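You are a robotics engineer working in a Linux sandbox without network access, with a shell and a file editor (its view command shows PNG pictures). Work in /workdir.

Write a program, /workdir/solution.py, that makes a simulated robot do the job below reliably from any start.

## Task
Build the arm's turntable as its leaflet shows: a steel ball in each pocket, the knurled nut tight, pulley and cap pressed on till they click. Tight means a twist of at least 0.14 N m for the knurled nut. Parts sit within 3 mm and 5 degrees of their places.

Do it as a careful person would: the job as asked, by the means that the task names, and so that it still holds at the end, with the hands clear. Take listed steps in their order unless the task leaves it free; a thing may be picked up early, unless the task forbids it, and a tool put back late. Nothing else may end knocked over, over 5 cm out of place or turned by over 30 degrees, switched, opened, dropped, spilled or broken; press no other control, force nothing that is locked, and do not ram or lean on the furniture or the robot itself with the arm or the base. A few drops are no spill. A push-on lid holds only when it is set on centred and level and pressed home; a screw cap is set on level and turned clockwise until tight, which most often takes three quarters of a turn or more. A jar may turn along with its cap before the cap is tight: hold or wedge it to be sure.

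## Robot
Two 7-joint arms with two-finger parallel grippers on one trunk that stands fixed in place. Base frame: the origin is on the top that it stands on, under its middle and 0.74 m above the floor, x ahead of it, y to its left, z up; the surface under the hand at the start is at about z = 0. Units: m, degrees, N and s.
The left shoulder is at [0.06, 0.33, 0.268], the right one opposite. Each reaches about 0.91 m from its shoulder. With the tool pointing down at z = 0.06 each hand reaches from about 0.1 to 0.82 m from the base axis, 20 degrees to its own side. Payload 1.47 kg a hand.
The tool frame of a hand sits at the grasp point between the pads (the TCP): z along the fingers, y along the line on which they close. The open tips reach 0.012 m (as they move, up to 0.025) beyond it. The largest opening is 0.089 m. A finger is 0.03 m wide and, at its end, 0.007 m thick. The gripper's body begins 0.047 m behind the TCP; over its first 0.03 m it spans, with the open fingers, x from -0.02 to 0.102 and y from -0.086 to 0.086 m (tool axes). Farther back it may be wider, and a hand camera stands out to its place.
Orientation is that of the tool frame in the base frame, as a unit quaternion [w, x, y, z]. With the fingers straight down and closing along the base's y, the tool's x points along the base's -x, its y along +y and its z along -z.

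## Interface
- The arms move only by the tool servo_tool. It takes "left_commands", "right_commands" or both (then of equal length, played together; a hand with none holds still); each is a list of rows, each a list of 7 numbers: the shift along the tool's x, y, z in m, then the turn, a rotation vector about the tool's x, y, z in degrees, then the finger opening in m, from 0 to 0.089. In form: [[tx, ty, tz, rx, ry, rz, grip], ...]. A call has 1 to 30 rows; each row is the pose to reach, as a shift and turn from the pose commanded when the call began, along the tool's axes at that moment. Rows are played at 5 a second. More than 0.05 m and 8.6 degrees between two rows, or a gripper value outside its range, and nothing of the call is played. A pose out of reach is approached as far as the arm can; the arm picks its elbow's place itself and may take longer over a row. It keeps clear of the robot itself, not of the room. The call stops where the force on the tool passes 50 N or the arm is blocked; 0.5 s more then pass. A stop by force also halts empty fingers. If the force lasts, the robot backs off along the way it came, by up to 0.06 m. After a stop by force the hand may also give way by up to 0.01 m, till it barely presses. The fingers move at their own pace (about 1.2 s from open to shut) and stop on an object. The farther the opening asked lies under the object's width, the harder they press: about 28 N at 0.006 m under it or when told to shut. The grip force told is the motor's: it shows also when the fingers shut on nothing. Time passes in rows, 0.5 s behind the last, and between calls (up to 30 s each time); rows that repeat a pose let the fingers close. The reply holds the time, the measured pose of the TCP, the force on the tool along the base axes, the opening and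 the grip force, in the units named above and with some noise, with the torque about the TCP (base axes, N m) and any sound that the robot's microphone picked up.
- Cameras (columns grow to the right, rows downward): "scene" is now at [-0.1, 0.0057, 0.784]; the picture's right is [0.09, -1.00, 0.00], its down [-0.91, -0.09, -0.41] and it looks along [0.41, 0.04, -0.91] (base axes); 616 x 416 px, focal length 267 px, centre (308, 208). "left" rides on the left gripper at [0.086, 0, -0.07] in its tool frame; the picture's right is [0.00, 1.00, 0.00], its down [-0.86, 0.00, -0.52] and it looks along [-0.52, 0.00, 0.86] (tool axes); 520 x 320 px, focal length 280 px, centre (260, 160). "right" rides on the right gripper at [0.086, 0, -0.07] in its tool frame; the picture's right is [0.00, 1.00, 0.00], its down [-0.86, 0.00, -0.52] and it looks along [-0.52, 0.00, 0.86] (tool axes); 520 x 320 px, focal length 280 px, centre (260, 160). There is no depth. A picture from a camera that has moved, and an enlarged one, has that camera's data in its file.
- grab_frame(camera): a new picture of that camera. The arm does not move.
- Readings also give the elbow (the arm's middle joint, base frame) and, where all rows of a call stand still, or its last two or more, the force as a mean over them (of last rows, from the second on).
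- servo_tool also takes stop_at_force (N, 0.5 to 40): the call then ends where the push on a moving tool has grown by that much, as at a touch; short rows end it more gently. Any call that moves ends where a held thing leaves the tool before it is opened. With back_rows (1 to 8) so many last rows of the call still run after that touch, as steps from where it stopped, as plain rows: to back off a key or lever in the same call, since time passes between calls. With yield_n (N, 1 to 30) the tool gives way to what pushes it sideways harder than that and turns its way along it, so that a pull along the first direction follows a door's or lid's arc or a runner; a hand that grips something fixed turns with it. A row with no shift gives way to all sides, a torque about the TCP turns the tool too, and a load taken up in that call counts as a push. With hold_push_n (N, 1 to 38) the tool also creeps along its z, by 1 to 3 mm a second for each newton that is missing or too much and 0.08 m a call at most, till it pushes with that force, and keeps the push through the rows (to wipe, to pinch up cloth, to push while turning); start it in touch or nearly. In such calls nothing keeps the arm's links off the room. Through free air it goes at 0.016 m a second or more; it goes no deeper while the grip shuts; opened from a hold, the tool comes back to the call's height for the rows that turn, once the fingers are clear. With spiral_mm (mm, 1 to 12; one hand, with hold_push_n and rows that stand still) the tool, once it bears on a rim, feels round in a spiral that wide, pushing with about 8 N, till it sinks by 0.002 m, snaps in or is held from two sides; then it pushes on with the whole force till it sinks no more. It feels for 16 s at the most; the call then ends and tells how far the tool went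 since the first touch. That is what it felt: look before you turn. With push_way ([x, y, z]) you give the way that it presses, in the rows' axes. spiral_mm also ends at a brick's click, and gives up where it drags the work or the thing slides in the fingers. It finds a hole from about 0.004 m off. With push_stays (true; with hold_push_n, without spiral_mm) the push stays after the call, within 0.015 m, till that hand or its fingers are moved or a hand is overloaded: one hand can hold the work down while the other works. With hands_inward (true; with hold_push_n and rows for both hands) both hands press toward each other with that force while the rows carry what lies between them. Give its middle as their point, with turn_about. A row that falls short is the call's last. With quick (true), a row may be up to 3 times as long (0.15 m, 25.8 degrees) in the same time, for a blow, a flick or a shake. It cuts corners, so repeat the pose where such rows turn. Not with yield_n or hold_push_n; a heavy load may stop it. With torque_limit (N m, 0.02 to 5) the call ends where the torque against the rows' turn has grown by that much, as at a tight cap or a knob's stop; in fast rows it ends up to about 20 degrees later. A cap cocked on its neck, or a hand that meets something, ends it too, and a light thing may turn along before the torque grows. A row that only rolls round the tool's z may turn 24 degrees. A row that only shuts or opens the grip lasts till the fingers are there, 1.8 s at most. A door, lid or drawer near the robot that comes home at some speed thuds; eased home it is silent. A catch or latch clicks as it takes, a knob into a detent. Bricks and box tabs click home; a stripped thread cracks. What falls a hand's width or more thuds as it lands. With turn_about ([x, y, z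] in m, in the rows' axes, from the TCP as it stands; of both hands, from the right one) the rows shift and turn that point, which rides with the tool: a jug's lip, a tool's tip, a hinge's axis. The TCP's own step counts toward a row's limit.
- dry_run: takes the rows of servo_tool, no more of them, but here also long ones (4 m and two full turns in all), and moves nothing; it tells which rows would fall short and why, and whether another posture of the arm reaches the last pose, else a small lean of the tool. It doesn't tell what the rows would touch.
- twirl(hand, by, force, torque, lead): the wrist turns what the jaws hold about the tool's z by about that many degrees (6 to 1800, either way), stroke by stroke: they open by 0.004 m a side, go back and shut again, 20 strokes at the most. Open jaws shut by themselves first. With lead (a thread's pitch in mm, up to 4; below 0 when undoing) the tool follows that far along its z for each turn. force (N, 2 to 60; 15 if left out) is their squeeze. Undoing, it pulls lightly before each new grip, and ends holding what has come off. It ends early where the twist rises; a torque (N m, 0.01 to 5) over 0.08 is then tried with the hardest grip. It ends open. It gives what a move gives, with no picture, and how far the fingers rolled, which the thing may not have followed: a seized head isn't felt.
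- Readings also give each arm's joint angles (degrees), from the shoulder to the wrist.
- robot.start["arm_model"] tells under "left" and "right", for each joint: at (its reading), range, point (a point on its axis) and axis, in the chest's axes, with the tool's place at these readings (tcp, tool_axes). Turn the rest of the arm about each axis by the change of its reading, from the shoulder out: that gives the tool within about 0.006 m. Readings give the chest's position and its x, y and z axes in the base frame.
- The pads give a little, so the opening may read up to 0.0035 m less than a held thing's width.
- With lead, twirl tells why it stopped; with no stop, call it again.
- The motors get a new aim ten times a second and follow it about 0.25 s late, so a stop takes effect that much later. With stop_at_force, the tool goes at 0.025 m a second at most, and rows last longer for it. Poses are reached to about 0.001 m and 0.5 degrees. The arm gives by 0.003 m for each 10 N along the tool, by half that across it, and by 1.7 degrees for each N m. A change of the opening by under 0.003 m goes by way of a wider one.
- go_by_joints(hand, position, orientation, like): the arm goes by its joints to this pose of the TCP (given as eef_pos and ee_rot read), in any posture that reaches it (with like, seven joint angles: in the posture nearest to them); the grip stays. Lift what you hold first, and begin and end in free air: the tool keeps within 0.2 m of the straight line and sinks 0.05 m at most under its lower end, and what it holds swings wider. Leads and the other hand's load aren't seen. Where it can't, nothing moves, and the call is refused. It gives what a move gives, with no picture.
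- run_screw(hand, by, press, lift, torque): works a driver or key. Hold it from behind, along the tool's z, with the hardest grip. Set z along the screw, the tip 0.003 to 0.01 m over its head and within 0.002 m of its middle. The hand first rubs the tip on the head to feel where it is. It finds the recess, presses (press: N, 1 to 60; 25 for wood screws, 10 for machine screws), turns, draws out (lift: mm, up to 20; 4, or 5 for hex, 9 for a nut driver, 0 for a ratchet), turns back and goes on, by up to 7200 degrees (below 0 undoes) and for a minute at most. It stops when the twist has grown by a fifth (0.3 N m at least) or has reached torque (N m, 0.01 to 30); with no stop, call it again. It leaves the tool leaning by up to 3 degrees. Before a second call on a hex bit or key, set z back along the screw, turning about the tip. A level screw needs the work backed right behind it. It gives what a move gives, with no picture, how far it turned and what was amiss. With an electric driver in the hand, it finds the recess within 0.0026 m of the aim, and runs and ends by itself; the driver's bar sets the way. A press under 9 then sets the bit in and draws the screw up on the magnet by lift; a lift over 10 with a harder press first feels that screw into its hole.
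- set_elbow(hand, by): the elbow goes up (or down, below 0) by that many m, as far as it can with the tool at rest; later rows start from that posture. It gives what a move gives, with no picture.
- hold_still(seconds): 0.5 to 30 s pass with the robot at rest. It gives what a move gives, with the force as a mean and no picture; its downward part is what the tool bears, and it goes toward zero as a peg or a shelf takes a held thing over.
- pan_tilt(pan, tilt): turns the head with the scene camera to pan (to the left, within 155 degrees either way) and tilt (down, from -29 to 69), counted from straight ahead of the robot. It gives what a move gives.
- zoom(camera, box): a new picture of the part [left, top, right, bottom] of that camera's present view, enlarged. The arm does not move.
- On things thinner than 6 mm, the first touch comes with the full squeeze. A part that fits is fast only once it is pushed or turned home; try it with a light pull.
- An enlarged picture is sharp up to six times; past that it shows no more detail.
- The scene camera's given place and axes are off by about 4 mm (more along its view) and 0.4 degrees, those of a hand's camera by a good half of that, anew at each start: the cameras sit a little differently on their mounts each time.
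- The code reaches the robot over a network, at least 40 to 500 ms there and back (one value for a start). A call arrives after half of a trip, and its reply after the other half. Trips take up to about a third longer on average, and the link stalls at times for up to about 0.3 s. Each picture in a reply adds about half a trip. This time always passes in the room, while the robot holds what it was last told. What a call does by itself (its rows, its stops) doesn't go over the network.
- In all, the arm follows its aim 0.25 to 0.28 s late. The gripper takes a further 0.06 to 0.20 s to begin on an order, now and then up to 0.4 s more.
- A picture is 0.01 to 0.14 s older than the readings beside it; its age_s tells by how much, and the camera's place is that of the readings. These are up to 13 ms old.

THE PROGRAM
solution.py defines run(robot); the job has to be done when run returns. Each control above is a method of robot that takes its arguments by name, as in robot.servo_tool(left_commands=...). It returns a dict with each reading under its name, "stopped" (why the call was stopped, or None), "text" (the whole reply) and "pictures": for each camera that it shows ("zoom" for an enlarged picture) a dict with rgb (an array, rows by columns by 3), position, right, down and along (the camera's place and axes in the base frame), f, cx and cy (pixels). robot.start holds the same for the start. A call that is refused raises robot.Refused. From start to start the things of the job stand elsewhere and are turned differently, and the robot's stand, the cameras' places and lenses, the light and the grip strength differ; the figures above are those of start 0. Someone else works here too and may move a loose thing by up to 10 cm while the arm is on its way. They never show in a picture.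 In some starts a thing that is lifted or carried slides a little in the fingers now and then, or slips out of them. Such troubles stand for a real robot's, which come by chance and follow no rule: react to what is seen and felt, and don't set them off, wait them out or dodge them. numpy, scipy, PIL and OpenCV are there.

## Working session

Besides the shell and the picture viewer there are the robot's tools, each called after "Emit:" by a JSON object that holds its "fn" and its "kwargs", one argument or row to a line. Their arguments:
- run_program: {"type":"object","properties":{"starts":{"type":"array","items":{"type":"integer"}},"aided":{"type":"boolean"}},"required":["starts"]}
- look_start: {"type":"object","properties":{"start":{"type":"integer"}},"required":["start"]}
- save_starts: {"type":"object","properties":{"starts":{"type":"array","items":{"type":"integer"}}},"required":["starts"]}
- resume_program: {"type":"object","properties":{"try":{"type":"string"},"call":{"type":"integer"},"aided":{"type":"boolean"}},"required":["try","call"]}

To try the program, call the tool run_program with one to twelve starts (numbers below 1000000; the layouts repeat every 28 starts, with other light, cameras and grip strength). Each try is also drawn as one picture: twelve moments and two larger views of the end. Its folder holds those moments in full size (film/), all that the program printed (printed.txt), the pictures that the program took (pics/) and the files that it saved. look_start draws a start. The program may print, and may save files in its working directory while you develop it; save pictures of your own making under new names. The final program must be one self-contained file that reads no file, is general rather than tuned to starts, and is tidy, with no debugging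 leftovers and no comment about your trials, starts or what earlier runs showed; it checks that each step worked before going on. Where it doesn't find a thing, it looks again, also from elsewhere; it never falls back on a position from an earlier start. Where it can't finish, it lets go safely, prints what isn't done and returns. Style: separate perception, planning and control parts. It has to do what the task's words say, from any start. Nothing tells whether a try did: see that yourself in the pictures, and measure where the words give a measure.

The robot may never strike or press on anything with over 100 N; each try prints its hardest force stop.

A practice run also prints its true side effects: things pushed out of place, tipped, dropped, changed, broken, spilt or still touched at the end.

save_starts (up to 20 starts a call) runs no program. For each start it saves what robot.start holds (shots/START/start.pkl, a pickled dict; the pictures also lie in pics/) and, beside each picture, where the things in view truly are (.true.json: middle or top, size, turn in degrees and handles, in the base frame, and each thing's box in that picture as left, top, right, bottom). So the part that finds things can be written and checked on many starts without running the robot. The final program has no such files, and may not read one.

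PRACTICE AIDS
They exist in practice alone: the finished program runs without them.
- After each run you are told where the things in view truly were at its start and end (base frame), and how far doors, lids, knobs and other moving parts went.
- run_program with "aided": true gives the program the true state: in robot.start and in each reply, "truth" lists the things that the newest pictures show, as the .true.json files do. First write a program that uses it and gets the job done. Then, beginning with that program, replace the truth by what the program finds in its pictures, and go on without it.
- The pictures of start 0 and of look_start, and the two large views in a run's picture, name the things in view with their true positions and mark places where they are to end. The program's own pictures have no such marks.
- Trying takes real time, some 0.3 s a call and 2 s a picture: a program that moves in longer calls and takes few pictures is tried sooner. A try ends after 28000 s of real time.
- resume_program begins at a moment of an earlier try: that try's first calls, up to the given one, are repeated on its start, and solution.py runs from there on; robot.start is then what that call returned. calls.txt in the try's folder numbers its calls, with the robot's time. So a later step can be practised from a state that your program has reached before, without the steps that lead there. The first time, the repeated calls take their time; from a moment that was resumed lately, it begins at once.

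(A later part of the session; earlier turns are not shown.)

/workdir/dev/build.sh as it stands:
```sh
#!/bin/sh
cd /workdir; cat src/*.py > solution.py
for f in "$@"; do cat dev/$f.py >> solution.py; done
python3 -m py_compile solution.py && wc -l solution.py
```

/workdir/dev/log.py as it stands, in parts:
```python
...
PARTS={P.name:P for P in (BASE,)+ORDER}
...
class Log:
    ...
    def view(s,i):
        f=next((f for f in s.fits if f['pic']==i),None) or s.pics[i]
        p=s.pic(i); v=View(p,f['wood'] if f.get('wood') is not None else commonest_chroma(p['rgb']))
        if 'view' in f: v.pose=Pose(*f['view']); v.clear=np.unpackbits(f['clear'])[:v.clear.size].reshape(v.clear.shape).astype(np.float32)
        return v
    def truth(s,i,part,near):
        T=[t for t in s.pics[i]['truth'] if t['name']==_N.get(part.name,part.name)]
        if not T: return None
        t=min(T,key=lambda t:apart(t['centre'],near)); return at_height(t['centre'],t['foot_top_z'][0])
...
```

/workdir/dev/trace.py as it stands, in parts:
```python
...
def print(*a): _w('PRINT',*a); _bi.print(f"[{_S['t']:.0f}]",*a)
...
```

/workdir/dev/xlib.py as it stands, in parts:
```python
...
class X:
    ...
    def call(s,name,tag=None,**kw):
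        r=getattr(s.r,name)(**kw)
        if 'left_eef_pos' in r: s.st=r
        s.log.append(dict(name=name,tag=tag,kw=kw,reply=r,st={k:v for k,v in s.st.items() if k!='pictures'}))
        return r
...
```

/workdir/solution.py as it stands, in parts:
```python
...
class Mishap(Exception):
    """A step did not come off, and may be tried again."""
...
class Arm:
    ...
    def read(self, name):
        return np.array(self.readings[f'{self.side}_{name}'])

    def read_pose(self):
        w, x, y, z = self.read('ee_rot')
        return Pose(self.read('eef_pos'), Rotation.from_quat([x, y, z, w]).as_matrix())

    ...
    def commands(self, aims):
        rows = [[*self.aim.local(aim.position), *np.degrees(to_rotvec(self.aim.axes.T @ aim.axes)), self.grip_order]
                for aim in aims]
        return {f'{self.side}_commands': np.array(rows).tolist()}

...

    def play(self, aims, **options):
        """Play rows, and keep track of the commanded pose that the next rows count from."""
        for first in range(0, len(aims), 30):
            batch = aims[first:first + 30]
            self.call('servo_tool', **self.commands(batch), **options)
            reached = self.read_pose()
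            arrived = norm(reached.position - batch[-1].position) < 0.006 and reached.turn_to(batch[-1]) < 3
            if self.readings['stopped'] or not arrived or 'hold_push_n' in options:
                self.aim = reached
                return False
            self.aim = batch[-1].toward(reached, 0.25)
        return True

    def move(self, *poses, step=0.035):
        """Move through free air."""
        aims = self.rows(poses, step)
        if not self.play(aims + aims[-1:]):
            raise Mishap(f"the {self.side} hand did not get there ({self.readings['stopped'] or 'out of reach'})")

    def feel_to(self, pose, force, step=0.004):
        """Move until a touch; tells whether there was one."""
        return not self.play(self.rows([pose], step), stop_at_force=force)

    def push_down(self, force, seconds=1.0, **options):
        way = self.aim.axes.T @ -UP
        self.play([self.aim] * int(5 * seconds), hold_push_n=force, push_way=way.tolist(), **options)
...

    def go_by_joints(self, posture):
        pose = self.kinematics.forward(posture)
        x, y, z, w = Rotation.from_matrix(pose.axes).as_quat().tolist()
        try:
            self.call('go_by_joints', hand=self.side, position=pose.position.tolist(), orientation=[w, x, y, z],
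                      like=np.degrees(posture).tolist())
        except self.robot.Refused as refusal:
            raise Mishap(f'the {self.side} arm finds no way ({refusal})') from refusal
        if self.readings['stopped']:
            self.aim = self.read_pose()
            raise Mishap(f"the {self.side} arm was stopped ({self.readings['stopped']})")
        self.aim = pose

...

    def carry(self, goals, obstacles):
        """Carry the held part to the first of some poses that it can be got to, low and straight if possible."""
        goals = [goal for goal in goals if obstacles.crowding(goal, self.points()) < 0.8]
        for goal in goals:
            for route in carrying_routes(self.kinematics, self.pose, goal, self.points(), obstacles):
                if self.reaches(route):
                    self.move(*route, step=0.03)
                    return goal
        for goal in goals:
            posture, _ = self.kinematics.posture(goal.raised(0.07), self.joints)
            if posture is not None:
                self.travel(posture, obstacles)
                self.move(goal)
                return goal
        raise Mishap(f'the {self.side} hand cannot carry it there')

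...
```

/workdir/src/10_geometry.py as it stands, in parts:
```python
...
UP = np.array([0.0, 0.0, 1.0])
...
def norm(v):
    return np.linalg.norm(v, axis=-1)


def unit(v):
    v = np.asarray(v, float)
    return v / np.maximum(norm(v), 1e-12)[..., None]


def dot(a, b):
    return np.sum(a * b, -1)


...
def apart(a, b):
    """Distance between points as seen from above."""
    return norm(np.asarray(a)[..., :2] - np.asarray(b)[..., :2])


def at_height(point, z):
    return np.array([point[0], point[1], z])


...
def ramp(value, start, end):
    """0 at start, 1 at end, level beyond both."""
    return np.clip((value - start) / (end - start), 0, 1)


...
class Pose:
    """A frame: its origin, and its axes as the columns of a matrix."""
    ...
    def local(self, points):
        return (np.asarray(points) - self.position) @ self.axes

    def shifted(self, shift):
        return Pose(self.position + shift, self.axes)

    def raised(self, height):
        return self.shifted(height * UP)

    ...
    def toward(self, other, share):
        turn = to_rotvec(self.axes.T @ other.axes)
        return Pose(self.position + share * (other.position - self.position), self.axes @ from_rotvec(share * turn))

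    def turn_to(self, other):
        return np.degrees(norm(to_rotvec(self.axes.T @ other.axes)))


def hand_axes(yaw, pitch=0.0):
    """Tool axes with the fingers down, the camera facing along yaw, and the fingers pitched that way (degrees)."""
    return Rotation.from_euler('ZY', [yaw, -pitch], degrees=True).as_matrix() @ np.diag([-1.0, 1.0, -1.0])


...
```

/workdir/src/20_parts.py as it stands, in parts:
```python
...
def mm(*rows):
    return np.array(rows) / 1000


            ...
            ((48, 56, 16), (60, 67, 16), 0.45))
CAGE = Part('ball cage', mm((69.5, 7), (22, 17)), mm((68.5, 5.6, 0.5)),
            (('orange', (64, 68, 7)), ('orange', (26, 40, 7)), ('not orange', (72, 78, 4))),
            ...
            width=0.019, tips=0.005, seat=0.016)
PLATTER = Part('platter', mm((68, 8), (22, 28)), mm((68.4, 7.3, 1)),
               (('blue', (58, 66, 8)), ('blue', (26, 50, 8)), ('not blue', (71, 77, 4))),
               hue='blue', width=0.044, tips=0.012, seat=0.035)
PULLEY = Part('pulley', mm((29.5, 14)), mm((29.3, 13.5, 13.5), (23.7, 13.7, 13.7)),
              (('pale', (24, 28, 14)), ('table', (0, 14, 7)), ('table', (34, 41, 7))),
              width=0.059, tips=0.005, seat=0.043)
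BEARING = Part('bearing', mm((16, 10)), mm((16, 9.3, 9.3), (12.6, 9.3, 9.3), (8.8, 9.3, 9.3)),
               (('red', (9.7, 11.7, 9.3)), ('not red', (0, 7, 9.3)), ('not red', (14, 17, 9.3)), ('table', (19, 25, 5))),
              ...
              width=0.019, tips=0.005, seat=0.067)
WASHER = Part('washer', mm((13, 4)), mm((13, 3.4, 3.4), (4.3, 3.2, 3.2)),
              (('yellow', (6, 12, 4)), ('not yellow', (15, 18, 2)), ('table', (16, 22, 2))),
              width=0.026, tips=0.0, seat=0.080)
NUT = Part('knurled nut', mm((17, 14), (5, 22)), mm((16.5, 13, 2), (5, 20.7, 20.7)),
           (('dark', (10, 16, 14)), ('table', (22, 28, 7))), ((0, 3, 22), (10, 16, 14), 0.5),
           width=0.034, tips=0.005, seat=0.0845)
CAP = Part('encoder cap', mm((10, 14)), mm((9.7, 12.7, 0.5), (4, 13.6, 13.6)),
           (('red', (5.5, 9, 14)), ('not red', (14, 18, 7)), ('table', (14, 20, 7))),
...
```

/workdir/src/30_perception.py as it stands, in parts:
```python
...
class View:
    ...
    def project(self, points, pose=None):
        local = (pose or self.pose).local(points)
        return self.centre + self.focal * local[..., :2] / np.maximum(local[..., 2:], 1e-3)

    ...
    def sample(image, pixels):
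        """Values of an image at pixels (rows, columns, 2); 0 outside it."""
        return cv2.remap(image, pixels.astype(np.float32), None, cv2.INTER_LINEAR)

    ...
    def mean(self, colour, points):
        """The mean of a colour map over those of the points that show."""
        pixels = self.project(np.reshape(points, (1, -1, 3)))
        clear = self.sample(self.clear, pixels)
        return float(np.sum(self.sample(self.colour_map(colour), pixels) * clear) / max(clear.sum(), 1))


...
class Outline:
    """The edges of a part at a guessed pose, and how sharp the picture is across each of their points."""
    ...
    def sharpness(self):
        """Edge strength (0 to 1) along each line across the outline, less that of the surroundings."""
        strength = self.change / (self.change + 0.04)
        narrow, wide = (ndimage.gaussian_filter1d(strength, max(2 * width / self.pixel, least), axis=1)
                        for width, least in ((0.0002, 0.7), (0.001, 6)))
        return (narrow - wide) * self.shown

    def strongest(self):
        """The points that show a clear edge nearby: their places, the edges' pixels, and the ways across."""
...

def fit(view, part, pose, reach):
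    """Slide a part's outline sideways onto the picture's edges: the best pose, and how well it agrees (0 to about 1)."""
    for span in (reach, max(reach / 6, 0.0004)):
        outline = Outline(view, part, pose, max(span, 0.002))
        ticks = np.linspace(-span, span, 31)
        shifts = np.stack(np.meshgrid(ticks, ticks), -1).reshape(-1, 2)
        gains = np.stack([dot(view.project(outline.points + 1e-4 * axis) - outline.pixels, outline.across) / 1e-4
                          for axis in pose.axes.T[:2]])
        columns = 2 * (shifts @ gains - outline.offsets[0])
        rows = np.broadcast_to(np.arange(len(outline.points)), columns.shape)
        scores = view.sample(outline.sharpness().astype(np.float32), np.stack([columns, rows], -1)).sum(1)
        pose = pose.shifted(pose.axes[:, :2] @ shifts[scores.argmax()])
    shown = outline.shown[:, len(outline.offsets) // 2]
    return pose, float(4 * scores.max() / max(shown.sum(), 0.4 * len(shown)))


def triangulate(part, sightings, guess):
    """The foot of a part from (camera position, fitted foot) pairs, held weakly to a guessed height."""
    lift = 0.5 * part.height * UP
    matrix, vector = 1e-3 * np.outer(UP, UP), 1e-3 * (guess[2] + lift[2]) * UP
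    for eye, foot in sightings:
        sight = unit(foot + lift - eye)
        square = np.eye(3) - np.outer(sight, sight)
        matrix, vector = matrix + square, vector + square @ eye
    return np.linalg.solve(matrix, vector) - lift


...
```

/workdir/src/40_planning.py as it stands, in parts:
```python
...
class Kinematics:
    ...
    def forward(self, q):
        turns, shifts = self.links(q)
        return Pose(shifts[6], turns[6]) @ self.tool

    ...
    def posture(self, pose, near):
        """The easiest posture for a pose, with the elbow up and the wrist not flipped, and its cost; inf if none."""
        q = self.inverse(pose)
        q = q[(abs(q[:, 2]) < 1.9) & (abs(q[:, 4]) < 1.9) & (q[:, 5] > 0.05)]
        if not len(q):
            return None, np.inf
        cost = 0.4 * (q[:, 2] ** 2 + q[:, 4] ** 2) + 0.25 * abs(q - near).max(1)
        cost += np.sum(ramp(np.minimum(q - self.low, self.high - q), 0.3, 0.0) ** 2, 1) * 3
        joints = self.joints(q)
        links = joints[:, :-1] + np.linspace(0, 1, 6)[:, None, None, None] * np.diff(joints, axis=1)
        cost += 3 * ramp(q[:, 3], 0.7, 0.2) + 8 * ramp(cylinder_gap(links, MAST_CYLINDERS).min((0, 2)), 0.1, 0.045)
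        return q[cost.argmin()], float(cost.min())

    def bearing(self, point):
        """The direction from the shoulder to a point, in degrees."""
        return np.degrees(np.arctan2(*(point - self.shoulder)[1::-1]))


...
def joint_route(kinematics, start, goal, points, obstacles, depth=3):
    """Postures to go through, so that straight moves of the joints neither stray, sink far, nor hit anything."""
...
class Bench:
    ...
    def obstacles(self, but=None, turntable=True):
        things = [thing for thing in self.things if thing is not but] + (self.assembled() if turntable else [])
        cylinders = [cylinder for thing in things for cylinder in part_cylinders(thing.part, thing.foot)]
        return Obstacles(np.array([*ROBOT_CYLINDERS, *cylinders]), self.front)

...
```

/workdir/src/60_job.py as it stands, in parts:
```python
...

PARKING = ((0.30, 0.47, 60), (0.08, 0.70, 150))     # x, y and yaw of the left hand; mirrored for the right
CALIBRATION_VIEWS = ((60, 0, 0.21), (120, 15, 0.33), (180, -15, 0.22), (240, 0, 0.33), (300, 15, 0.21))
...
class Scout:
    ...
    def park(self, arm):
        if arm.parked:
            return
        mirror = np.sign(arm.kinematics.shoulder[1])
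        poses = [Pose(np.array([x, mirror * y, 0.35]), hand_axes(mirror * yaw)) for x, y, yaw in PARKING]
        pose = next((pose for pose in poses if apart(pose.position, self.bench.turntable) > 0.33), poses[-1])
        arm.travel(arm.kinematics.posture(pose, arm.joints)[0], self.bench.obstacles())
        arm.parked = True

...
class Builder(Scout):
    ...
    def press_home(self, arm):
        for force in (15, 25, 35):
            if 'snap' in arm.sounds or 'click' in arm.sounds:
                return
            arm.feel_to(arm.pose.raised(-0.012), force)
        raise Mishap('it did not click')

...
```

```bash
cd /workdir && tail -1 runs/021_start0/trace.txt; python3 - <<'E'
p='/workdir/src/20_parts.py';s=open(p).read()
s=s.replace("mm((68.4, 7.3, 1))","mm((67.5, 7.7, 7))").replace("mm((68.5, 5.6, 0.5))","mm((68.5, 5.4, 0.7))")
s=s.replace("mm((29.3, 13.5, 13.5), (23.7, 13.7, 13.7))","mm((29.4, 14, 14), (23.6, 14, 14))")
s=s.replace("mm((16, 9.3, 9.3), (12.6, 9.3, 9.3), (8.8, 9.3, 9.3))","mm((16, 9.7, 9.7), (12.7, 9.8, 9.8), (8.85, 9.7, 9.7))")
s=s.replace("mm((13, 3.4, 3.4), (4.3, 3.2, 3.2))","mm((13, 3.7, 3.7), (4.35, 3.4, 3.4))")
s=s.replace("mm((16.5, 13, 2), (5, 20.7, 20.7))","mm((16.5, 13.7, 2.6), (5, 21.1, 21.1))").replace("mm((9.7, 12.7, 0.5), (4, 13.6, 13.6))","mm((9.85, 12.6, 0.6), (4, 13.8, 13.8))")
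open(p,'w').write(s)

p='/workdir/src/30_perception.py';s=open(p).read()
i=s.index('def fit(');j=s.index('def triangulate')
s=s[:i]+'''def fit(view, part, pose, reach):
    """Slide a part's outline sideways onto the picture's edges: the best pose, and how well it agrees (0 to about 1)."""
    def gains(points, across, ways):
        return np.stack([dot(view.project(points + 1e-4 * way) - view.project(points), across) / 1e-4 for way in ways])

    for span in (reach, max(reach / 6, 0.0004)):
        outline = Outline(view, part, pose, max(span, 0.002))
        ticks = np.linspace(-span, span, 31)
        shifts = np.stack(np.meshgrid(ticks, ticks), -1).reshape(-1, 2)
        columns = 2 * (shifts @ gains(outline.points, outline.across, pose.axes.T[:2]) - outline.offsets[0])
        rows = np.broadcast_to(np.arange(len(outline.points)), columns.shape)
        scores = view.sample(outline.sharpness().astype(np.float32), np.stack([columns, rows], -1)).sum(1)
        pose = pose.shifted(pose.axes[:, :2] @ shifts[scores.argmax()])
    shown = outline.shown[:, len(outline.offsets) // 2]
    support = float(4 * scores.max() / max(shown.sum(), 0.4 * len(shown)))
    if part.hue and support > 0.3:
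        points, pixels, across = Outline(view, part, pose, 0.001).strongest()
        outward = unit(pose.local(points) * [1, 1, 0]) @ pose.axes.T
        slopes, misses = gains(points, across, [*pose.axes.T[:2], outward]) / 1000, dot(pixels - view.project(points), across)
        shift_mm = least_squares(lambda x: np.append(x @ slopes - misses, x), np.zeros(3), loss='soft_l1', f_scale=0.5).x
        pose = pose.shifted(pose.axes[:, :2] @ shift_mm[:2] / 1000)
    return pose, support


'''+s[j:]
open(p,'w').write(s)

p='/workdir/src/40_planning.py';s=open(p).read()
s=s.replace("""        cost = 0.4 * (q[:, 2] ** 2 + q[:, 4] ** 2) + 0.25 * abs(q - near).max(1)
        cost += np.sum(ramp(np.minimum(q - self.low, self.high - q), 0.3, 0.0) ** 2, 1) * 3
        joints = self.joints(q)
""","""        joints = self.joints(q)
        swing = dot(joints[:, 1] - self.shoulder, unit(np.cross(UP, joints[:, 3] - self.shoulder)))
        cost = 0.3 * (q[:, 2] ** 2 + q[:, 4] ** 2) + 20 * swing ** 2 + 0.25 * abs(q - near).max(1)
        cost += np.sum(ramp(np.minimum(q - self.low, self.high - q), 0.3, 0.0) ** 2, 1) * 3
""")
s=s.replace('''    def bearing(self, point):''','''    def resting(self, place, near):
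        """The posture that has the hand upright at a place, with its last joint in the middle of its range."""
        return self.posture(Pose(place, hand_axes(self.bearing(place) + 180)), near)[0]

    def bearing(self, point):''')
open(p,'w').write(s)

p='/workdir/src/50_control.py';s=open(p).read()
i=s.index('    def play(self');j=s.index('    def feel_to')
s=s[:i]+'''    def play(self, aims, **options):
        """Play rows, and keep track of the commanded pose that the next rows count from; tells if all went well."""
        for first in range(0, len(aims), 30):
            batch = aims[first:first + 30]
            self.call('servo_tool', **self.commands(batch), **options)
            reached = self.read_pose()
            arrived = norm(reached.position - batch[-1].position) < 0.004 and reached.turn_to(batch[-1]) < 3
            if self.readings['stopped'] or not arrived or 'hold_push_n' in options:
                self.aim = reached
                return False
            self.aim = batch[-1].toward(reached, 0.25)
        return True

    def move(self, *poses, step=0.035):
        """Move through free air."""
        for _ in range(2):
            aims = self.rows(poses, step)
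            if self.play(aims + aims[-1:]):
                return
            if self.readings['stopped'] or norm(self.pose.position - poses[-1].position) > 0.02:
                break
            poses = poses[-1:]
        raise Mishap(f"the {self.side} hand did not get there ({self.readings['stopped'] or 'out of reach'})")

'''+s[j:]
i=s.index('    def go_by_joints');j=s.index('    def carry(')
s=s[:i]+'''    def go_by_joints(self, goal, obstacles):
        """Go to a posture; tells whether the robot found a way."""
        for posture in joint_route(self.kinematics, self.joints, goal, self.points(), obstacles):
            pose = self.kinematics.forward(posture)
            x, y, z, w = Rotation.from_matrix(pose.axes).as_quat().tolist()
            try:
                self.call('go_by_joints', hand=self.side, position=pose.position.tolist(), orientation=[w, x, y, z],
                          like=np.degrees(posture).tolist())
            except self.robot.Refused:
                return False
            self.aim = self.read_pose() if self.readings['stopped'] else pose
            if self.readings['stopped']:
                raise Mishap(f"the {self.side} arm was stopped ({self.readings['stopped']})")
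        return True

    def travel(self, posture, obstacles):
        """Go to a posture at a safe height: directly, or else by way of the open space before the shoulder."""
        if self.pose.position[2] < 0.125:
            self.move(Pose(at_height(self.pose.position, 0.135), self.pose.axes))
        if not self.go_by_joints(posture, obstacles):
            self.go_by_joints(self.kinematics.resting(self.kinematics.shoulder * [1, 0.6, 1] + [0.32, 0, 0.05], posture), obstacles)
            if not self.go_by_joints(posture, obstacles):
                raise Mishap(f'the {self.side} arm finds no way there')

'''+s[j:]
open(p,'w').write(s)

p='/workdir/src/60_job.py';s=open(p).read()
s=s.replace("PARKING = ((0.30, 0.47, 60), (0.08, 0.70, 150))     # x, y and yaw of the left hand; mirrored for the right","PARKING = np.array([(0.30, 0.50, 0.35), (0.08, 0.70, 0.35)])   # for the left hand; mirrored for the right")
s=s.replace("""        mirror = np.sign(arm.kinematics.shoulder[1])
        poses = [Pose(np.array([x, mirror * y, 0.35]), hand_axes(mirror * yaw)) for x, y, yaw in PARKING]
        pose = next((pose for pose in poses if apart(pose.position, self.bench.turntable) > 0.33), poses[-1])
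        arm.travel(arm.kinematics.posture(pose, arm.joints)[0], self.bench.obstacles())
""","""        usual, further = PARKING * [1, np.sign(arm.kinematics.shoulder[1]), 1]
        place = usual if apart(usual, self.bench.turntable) > 0.33 else further
        arm.travel(arm.kinematics.resting(place, arm.joints), self.bench.obstacles())
""")
s=s.replace("""        for force in (15, 25, 35):
            if 'snap' in arm.sounds or 'click' in arm.sounds:
                return
            arm.feel_to(arm.pose.raised(-0.012), force)
        raise Mishap('it did not click')""","""        for force in (24, 32, 40):
            if 'snap' not in arm.sounds:
                arm.feel_to(arm.pose.raised(-0.025), force)
        if 'snap' not in arm.sounds:
            raise Mishap('it did not click')""")
open(p,'w').write(s)
E
cat > dev/t_refit.py <<'E'
# refit logged fits with current code, error stats by part and kind
import sys; sys.path.insert(0,'dev')
from log import *
from collections import defaultdict
S=defaultdict(list)
for r in sys.argv[1:]:
  L=Log(r)
  for f in L.fits:
    P=PARTS[f['part']];t=L.truth(f['pic'],P,f['pose'][0]);v=L.view(f['pic'])
    if t is None or abs(t[2]-f['pose'][0][2])>0.0012: continue
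    p,s=fit(v,P,Pose(f['guess'],f['pose'][1]),f['reach'])
    head=unit(v.pose.axes[:,2]*[1,1,0]-v.pose.axes[:,1]*[1,1,0]*0) if 0 else np.cross(v.pose.axes[:,0],UP)
    e=(p.position-t)*1000;d=norm(v.pose.position-t)
    S[P.name,'near' if d<0.135 else 'mid' if d<0.165 else 'far'].append((e@head,e@v.pose.axes[:,0],s))
for k,a in sorted(S.items()):
    a=np.array(a);print(f'{k[0]:12}{k[1]:5}',len(a),'mean',a[:,:2].mean(0),'max',abs(a[:,:2]).max(0),'support',np.percentile(a[:,2],[0,50]))
E
python3 dev/t_refit.py 021; dev/build.sh trace
```

```text
[1214s c541] real 2209.0131611824036
ball cage   far   12 mean [-0.05  0.18] max [0.7  1.15] support [0.8  1.48]
ball cage   mid   3 mean [0.06 0.32] max [0.5  1.02] support [1.45 1.78]
ball cage   near  2 mean [0.58 0.5 ] max [0.73 1.18] support [1.68 1.7 ]
base        far   11 mean [0.15 0.41] max [2.06 1.92] support [1.04 1.17]
bearing     far   4 mean [0.13 0.33] max [0.32 0.66] support [0.71 0.78]
bearing     mid   3 mean [0.34 0.34] max [0.49 0.58] support [1.31 1.35]
bearing     near  4 mean [0.47 0.12] max [1.09 0.38] support [1.23 1.26]
encoder cap far   1 mean [0.01 0.04] max [0.01 0.04] support [0.87 0.87]
encoder cap mid   1 mean [-0.02  0.05] max [0.02 0.05] support [1.36 1.36]
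encoder cap near  2 mean [0.07 0.26] max [0.24 0.54] support [1.34 1.39]
knurled nut far   2 mean [0.17 0.02] max [0.45 0.1 ] support [0.71 0.96]
knurled nut mid   1 mean [ 0.26 -0.2 ] max [0.26 0.2 ] support [1.11 1.11]
knurled nut near  2 mean [0.48 0.17] max [0.6  0.21] support [0.83 0.98]
platter     far   9 mean [-0.38  0.38] max [0.64 0.72] support [1.76 1.82]
platter     mid   1 mean [-0.5   0.23] max [0.5  0.23] support [1.82 1.82]
platter     near  2 mean [-0.5   0.24] max [0.64 0.4 ] support [1.79 1.8 ]
pulley      far   2 mean [-0.26  0.27] max [0.33 0.38] support [0.77 0.78]
pulley      mid   1 mean [-0.29  0.37] max [0.29 0.37] support [0.85 0.85]
pulley      near  2 mean [0.61 0.39] max [0.64 0.63] support [0.68 0.75]
spacer      far   2 mean [0.23 0.07] max [0.42 0.25] support [0.66 0.67]
spacer      mid   1 mean [-0.16 -0.09] max [0.16 0.09] support [1.19 1.19]
spacer      near  2 mean [-0.03  0.19] max [0.06 0.51] support [0.8  0.85]
steel ball  far   12 mean [0.12 0.11] max [0.95 0.7 ] support [0.42 0.63]
steel ball  mid   8 mean [0.05 0.18] max [1.01 0.75] support [0.69 1.01]
washer      far   1 mean [0.24 0.63] max [0.24 0.63] support [0.72 0.72]
washer      mid   1 mean [-0.21  0.46] max [0.21 0.46] support [1.18 1.18]
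washer      near  2 mean [0.53 0.39] max [0.84 0.55] support [1.12 1.12]
1614 solution.py
```

```bash
cd /workdir; ls; wc -l src/*.py; ls runs | tail
```

```text
__pycache__
dev
m.png
m2.png
mont.py
pics
runs
shots
solution.py
src
start0
   14 src/00_head.py
  110 src/10_geometry.py
   68 src/20_parts.py
  311 src/30_perception.py
  409 src/40_planning.py
  208 src/50_control.py
  421 src/60_job.py
 1541 total
012_start0
013_start0
014_start0
015_start0
016_start0
017_start0
018_start0
019_start0
020_start0
021_start0
```

```bash
cd /workdir; cat src/00_head.py src/10_geometry.py src/20_parts.py
```

```text
"""Build the turntable of the leaflet: cage, ten balls, platter, pulley, bearing, spacer, washer, nut, cap.

Sections: geometry, the parts, perception, planning, control, the job. Lengths are in metres.
"""
from copy import copy
from dataclasses import dataclass, field, replace
from heapq import heappop, heappush
from itertools import islice, product

import cv2
import numpy as np
from scipy import ndimage
from scipy.optimize import least_squares
from scipy.spatial.transform import Rotation


# ---------------------------------------------------------------- geometry

UP = np.array([0.0, 0.0, 1.0])


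def rotation(axis, angle):
    """Rotation matrices about unit axes (..., 3) by angles (...) in radians."""
    axis, angle = np.asarray(axis, float), np.asarray(angle, float)
    x, y, z = np.moveaxis(axis, -1, 0)
    o = np.zeros_like(x)
    k = np.stack([np.stack([o, -z, y], -1), np.stack([z, o, -x], -1), np.stack([-y, x, o], -1)], -2)
    return np.eye(3) + np.sin(angle)[..., None, None] * k + (1 - np.cos(angle))[..., None, None] * (k @ k)


def from_rotvec(vector):
    return Rotation.from_rotvec(vector).as_matrix()


def to_rotvec(matrix):
    return Rotation.from_matrix(matrix).as_rotvec()


def norm(v):
    return np.linalg.norm(v, axis=-1)


def unit(v):
    v = np.asarray(v, float)
    return v / np.maximum(norm(v), 1e-12)[..., None]


def dot(a, b):
    return np.sum(a * b, -1)


def turned(matrix, v):
    return np.sum(matrix * np.asarray(v)[..., None, :], -1)


def angle_about(axis, a, b):
    """The turn about an axis that brings direction a round to direction b."""
    return np.arctan2(dot(axis, np.cross(a, b)), dot(a, b) - dot(axis, a) * dot(axis, b))


def apart(a, b):
    """Distance between points as seen from above."""
    return norm(np.asarray(a)[..., :2] - np.asarray(b)[..., :2])


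def at_height(point, z):
    return np.array([point[0], point[1], z])


def circle(radius, z, angles):
    return np.stack(np.broadcast_arrays(radius * np.cos(angles), radius * np.sin(angles), z), -1)


def round_angles(count):
    return np.arange(count) * 2 * np.pi / count


def ramp(value, start, end):
    """0 at start, 1 at end, level beyond both."""
    return np.clip((value - start) / (end - start), 0, 1)


@dataclass(frozen=True, eq=False)
class Pose:
    """A frame: its origin, and its axes as the columns of a matrix."""
    position: np.ndarray
    axes: np.ndarray = field(default_factory=lambda: np.eye(3))

    def __matmul__(self, inner):
        return Pose(self.place(inner.position), self.axes @ inner.axes)

    def inverse(self):
        return Pose(-self.position @ self.axes, self.axes.T)

    def place(self, local_points):
        return np.asarray(local_points) @ self.axes.T + self.position

    def local(self, points):
        return (np.asarray(points) - self.position) @ self.axes

    def shifted(self, shift):
        return Pose(self.position + shift, self.axes)

    def raised(self, height):
        return self.shifted(height * UP)

    def backed(self, distance):
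        return self.shifted(-distance * self.axes[:, 2])

    def toward(self, other, share):
        turn = to_rotvec(self.axes.T @ other.axes)
        return Pose(self.position + share * (other.position - self.position), self.axes @ from_rotvec(share * turn))

    def turn_to(self, other):
        return np.degrees(norm(to_rotvec(self.axes.T @ other.axes)))


def hand_axes(yaw, pitch=0.0):
    """Tool axes with the fingers down, the camera facing along yaw, and the fingers pitched that way (degrees)."""
    return Rotation.from_euler('ZY', [yaw, -pitch], degrees=True).as_matrix() @ np.diag([-1.0, 1.0, -1.0])


def yaw_and_pitch(axes):
    return np.degrees(np.arctan2(-axes[0, 1], axes[1, 1])), np.degrees(np.arcsin(-axes[2, 0]))


# ---------------------------------------------------------------- the parts

def mm(*rows):
    return np.array(rows) / 1000


@dataclass(frozen=True, eq=False)
class Part:
    """A round part; heights count from its foot. A ring is (inner radius, outer radius, height) in mm."""
    name: str
    body: np.ndarray      # rows of radius, top: the cylinders that enclose it
    edges: np.ndarray     # rows of radius, height at the far side, height at the near side: its outline
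    patches: tuple        # its look from above: pairs of a colour and a ring
    contrast: tuple = ()  # a ring, another ring, and by how much the first is lighter (log ratio)
    hue: str = ''         # a colour that alone marks its outline
    width: float = 0.0    # between the fingers
    tips: float = 0.0     # height of the fingertips that grip it
    seat: float = 0.0     # height of its foot on the finished turntable

    @property
    def radius(self):
        return self.body[0, 0]

    @property
    def height(self):
        return self.body[-1, 1]


BASE = Part('base', mm((70, 16), (18, 24), (8.5, 57), (5.8, 92)), mm((46.8, 16, 16), (57.2, 16, 16)),
            (('pale', (48, 56, 16)), ('not table', (59, 68, 16)), ('not table', (28, 45, 16))),
            ((48, 56, 16), (60, 67, 16), 0.45))
CAGE = Part('ball cage', mm((69.5, 7), (22, 17)), mm((68.5, 5.4, 0.7)),
            (('orange', (64, 68, 7)), ('orange', (26, 40, 7)), ('not orange', (72, 78, 4))),
            hue='orange', width=0.044, tips=0.0095, seat=0.016)
BALL = Part('steel ball', mm((9.5, 14), (8.3, 17), (5.8, 19)), mm((9.5, 9.5, 9.5)),
            (('pale', (3, 5.5, 13)), ('not pale', (10, 13, 10)), ('table', (12, 18, 9))), ((0, 4, 14), (7, 12, 11), 0.1),
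            width=0.019, tips=0.005, seat=0.016)
PLATTER = Part('platter', mm((68, 8), (22, 28)), mm((67.5, 7.7, 7)),
               (('blue', (58, 66, 8)), ('blue', (26, 50, 8)), ('not blue', (71, 77, 4))),
               hue='blue', width=0.044, tips=0.012, seat=0.035)
PULLEY = Part('pulley', mm((29.5, 14)), mm((29.4, 14, 14), (23.6, 14, 14)),
              (('pale', (24, 28, 14)), ('table', (0, 14, 7)), ('table', (34, 41, 7))),
              width=0.059, tips=0.005, seat=0.043)
BEARING = Part('bearing', mm((16, 10)), mm((16, 9.7, 9.7), (12.7, 9.8, 9.8), (8.85, 9.7, 9.7)),
               (('red', (9.7, 11.7, 9.3)), ('not red', (0, 7, 9.3)), ('not red', (14, 17, 9.3)), ('table', (19, 25, 5))),
               width=0.032, tips=0.0045, seat=0.057)
SPACER = Part('spacer', mm((9.5, 13)), mm((9.5, 12.5, 0.5), (6.15, 12, 12)),
              (('pale', (7, 9, 13)), ('table', (13, 19, 7))), ((7, 9, 13), (2.5, 5, 13), 0.35),
              width=0.019, tips=0.005, seat=0.067)
WASHER = Part('washer', mm((13, 4)), mm((13, 3.7, 3.7), (4.35, 3.4, 3.4)),
              (('yellow', (6, 12, 4)), ('not yellow', (15, 18, 2)), ('table', (16, 22, 2))),
              width=0.026, tips=0.0, seat=0.080)
NUT = Part('knurled nut', mm((17, 14), (5, 22)), mm((16.5, 13.7, 2.6), (5, 21.1, 21.1)),
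           (('dark', (10, 16, 14)), ('table', (22, 28, 7))), ((0, 3, 22), (10, 16, 14), 0.5),
           width=0.034, tips=0.005, seat=0.0845)
CAP = Part('encoder cap', mm((10, 14)), mm((9.85, 12.6, 0.6), (4, 13.8, 13.8)),
           (('red', (5.5, 9, 14)), ('not red', (14, 18, 7)), ('table', (14, 20, 7))),
           width=0.020, tips=0.005, seat=0.0985)
TRAY_RING = Part('tray ring', mm((9, 8)), mm((9, 8, 4)),
                 (('green', (0, 9, 8)),), ((6.3, 8.3, 8), (0, 5, 8), 0.17))
ORDER = (CAGE, BALL, PLATTER, PULLEY, BEARING, SPACER, WASHER, NUT, CAP)

POCKETS = 10
POCKET_CIRCLE = 0.052
THREAD_PITCH_MM = 1.25
TRAY_TOP = 0.004
```

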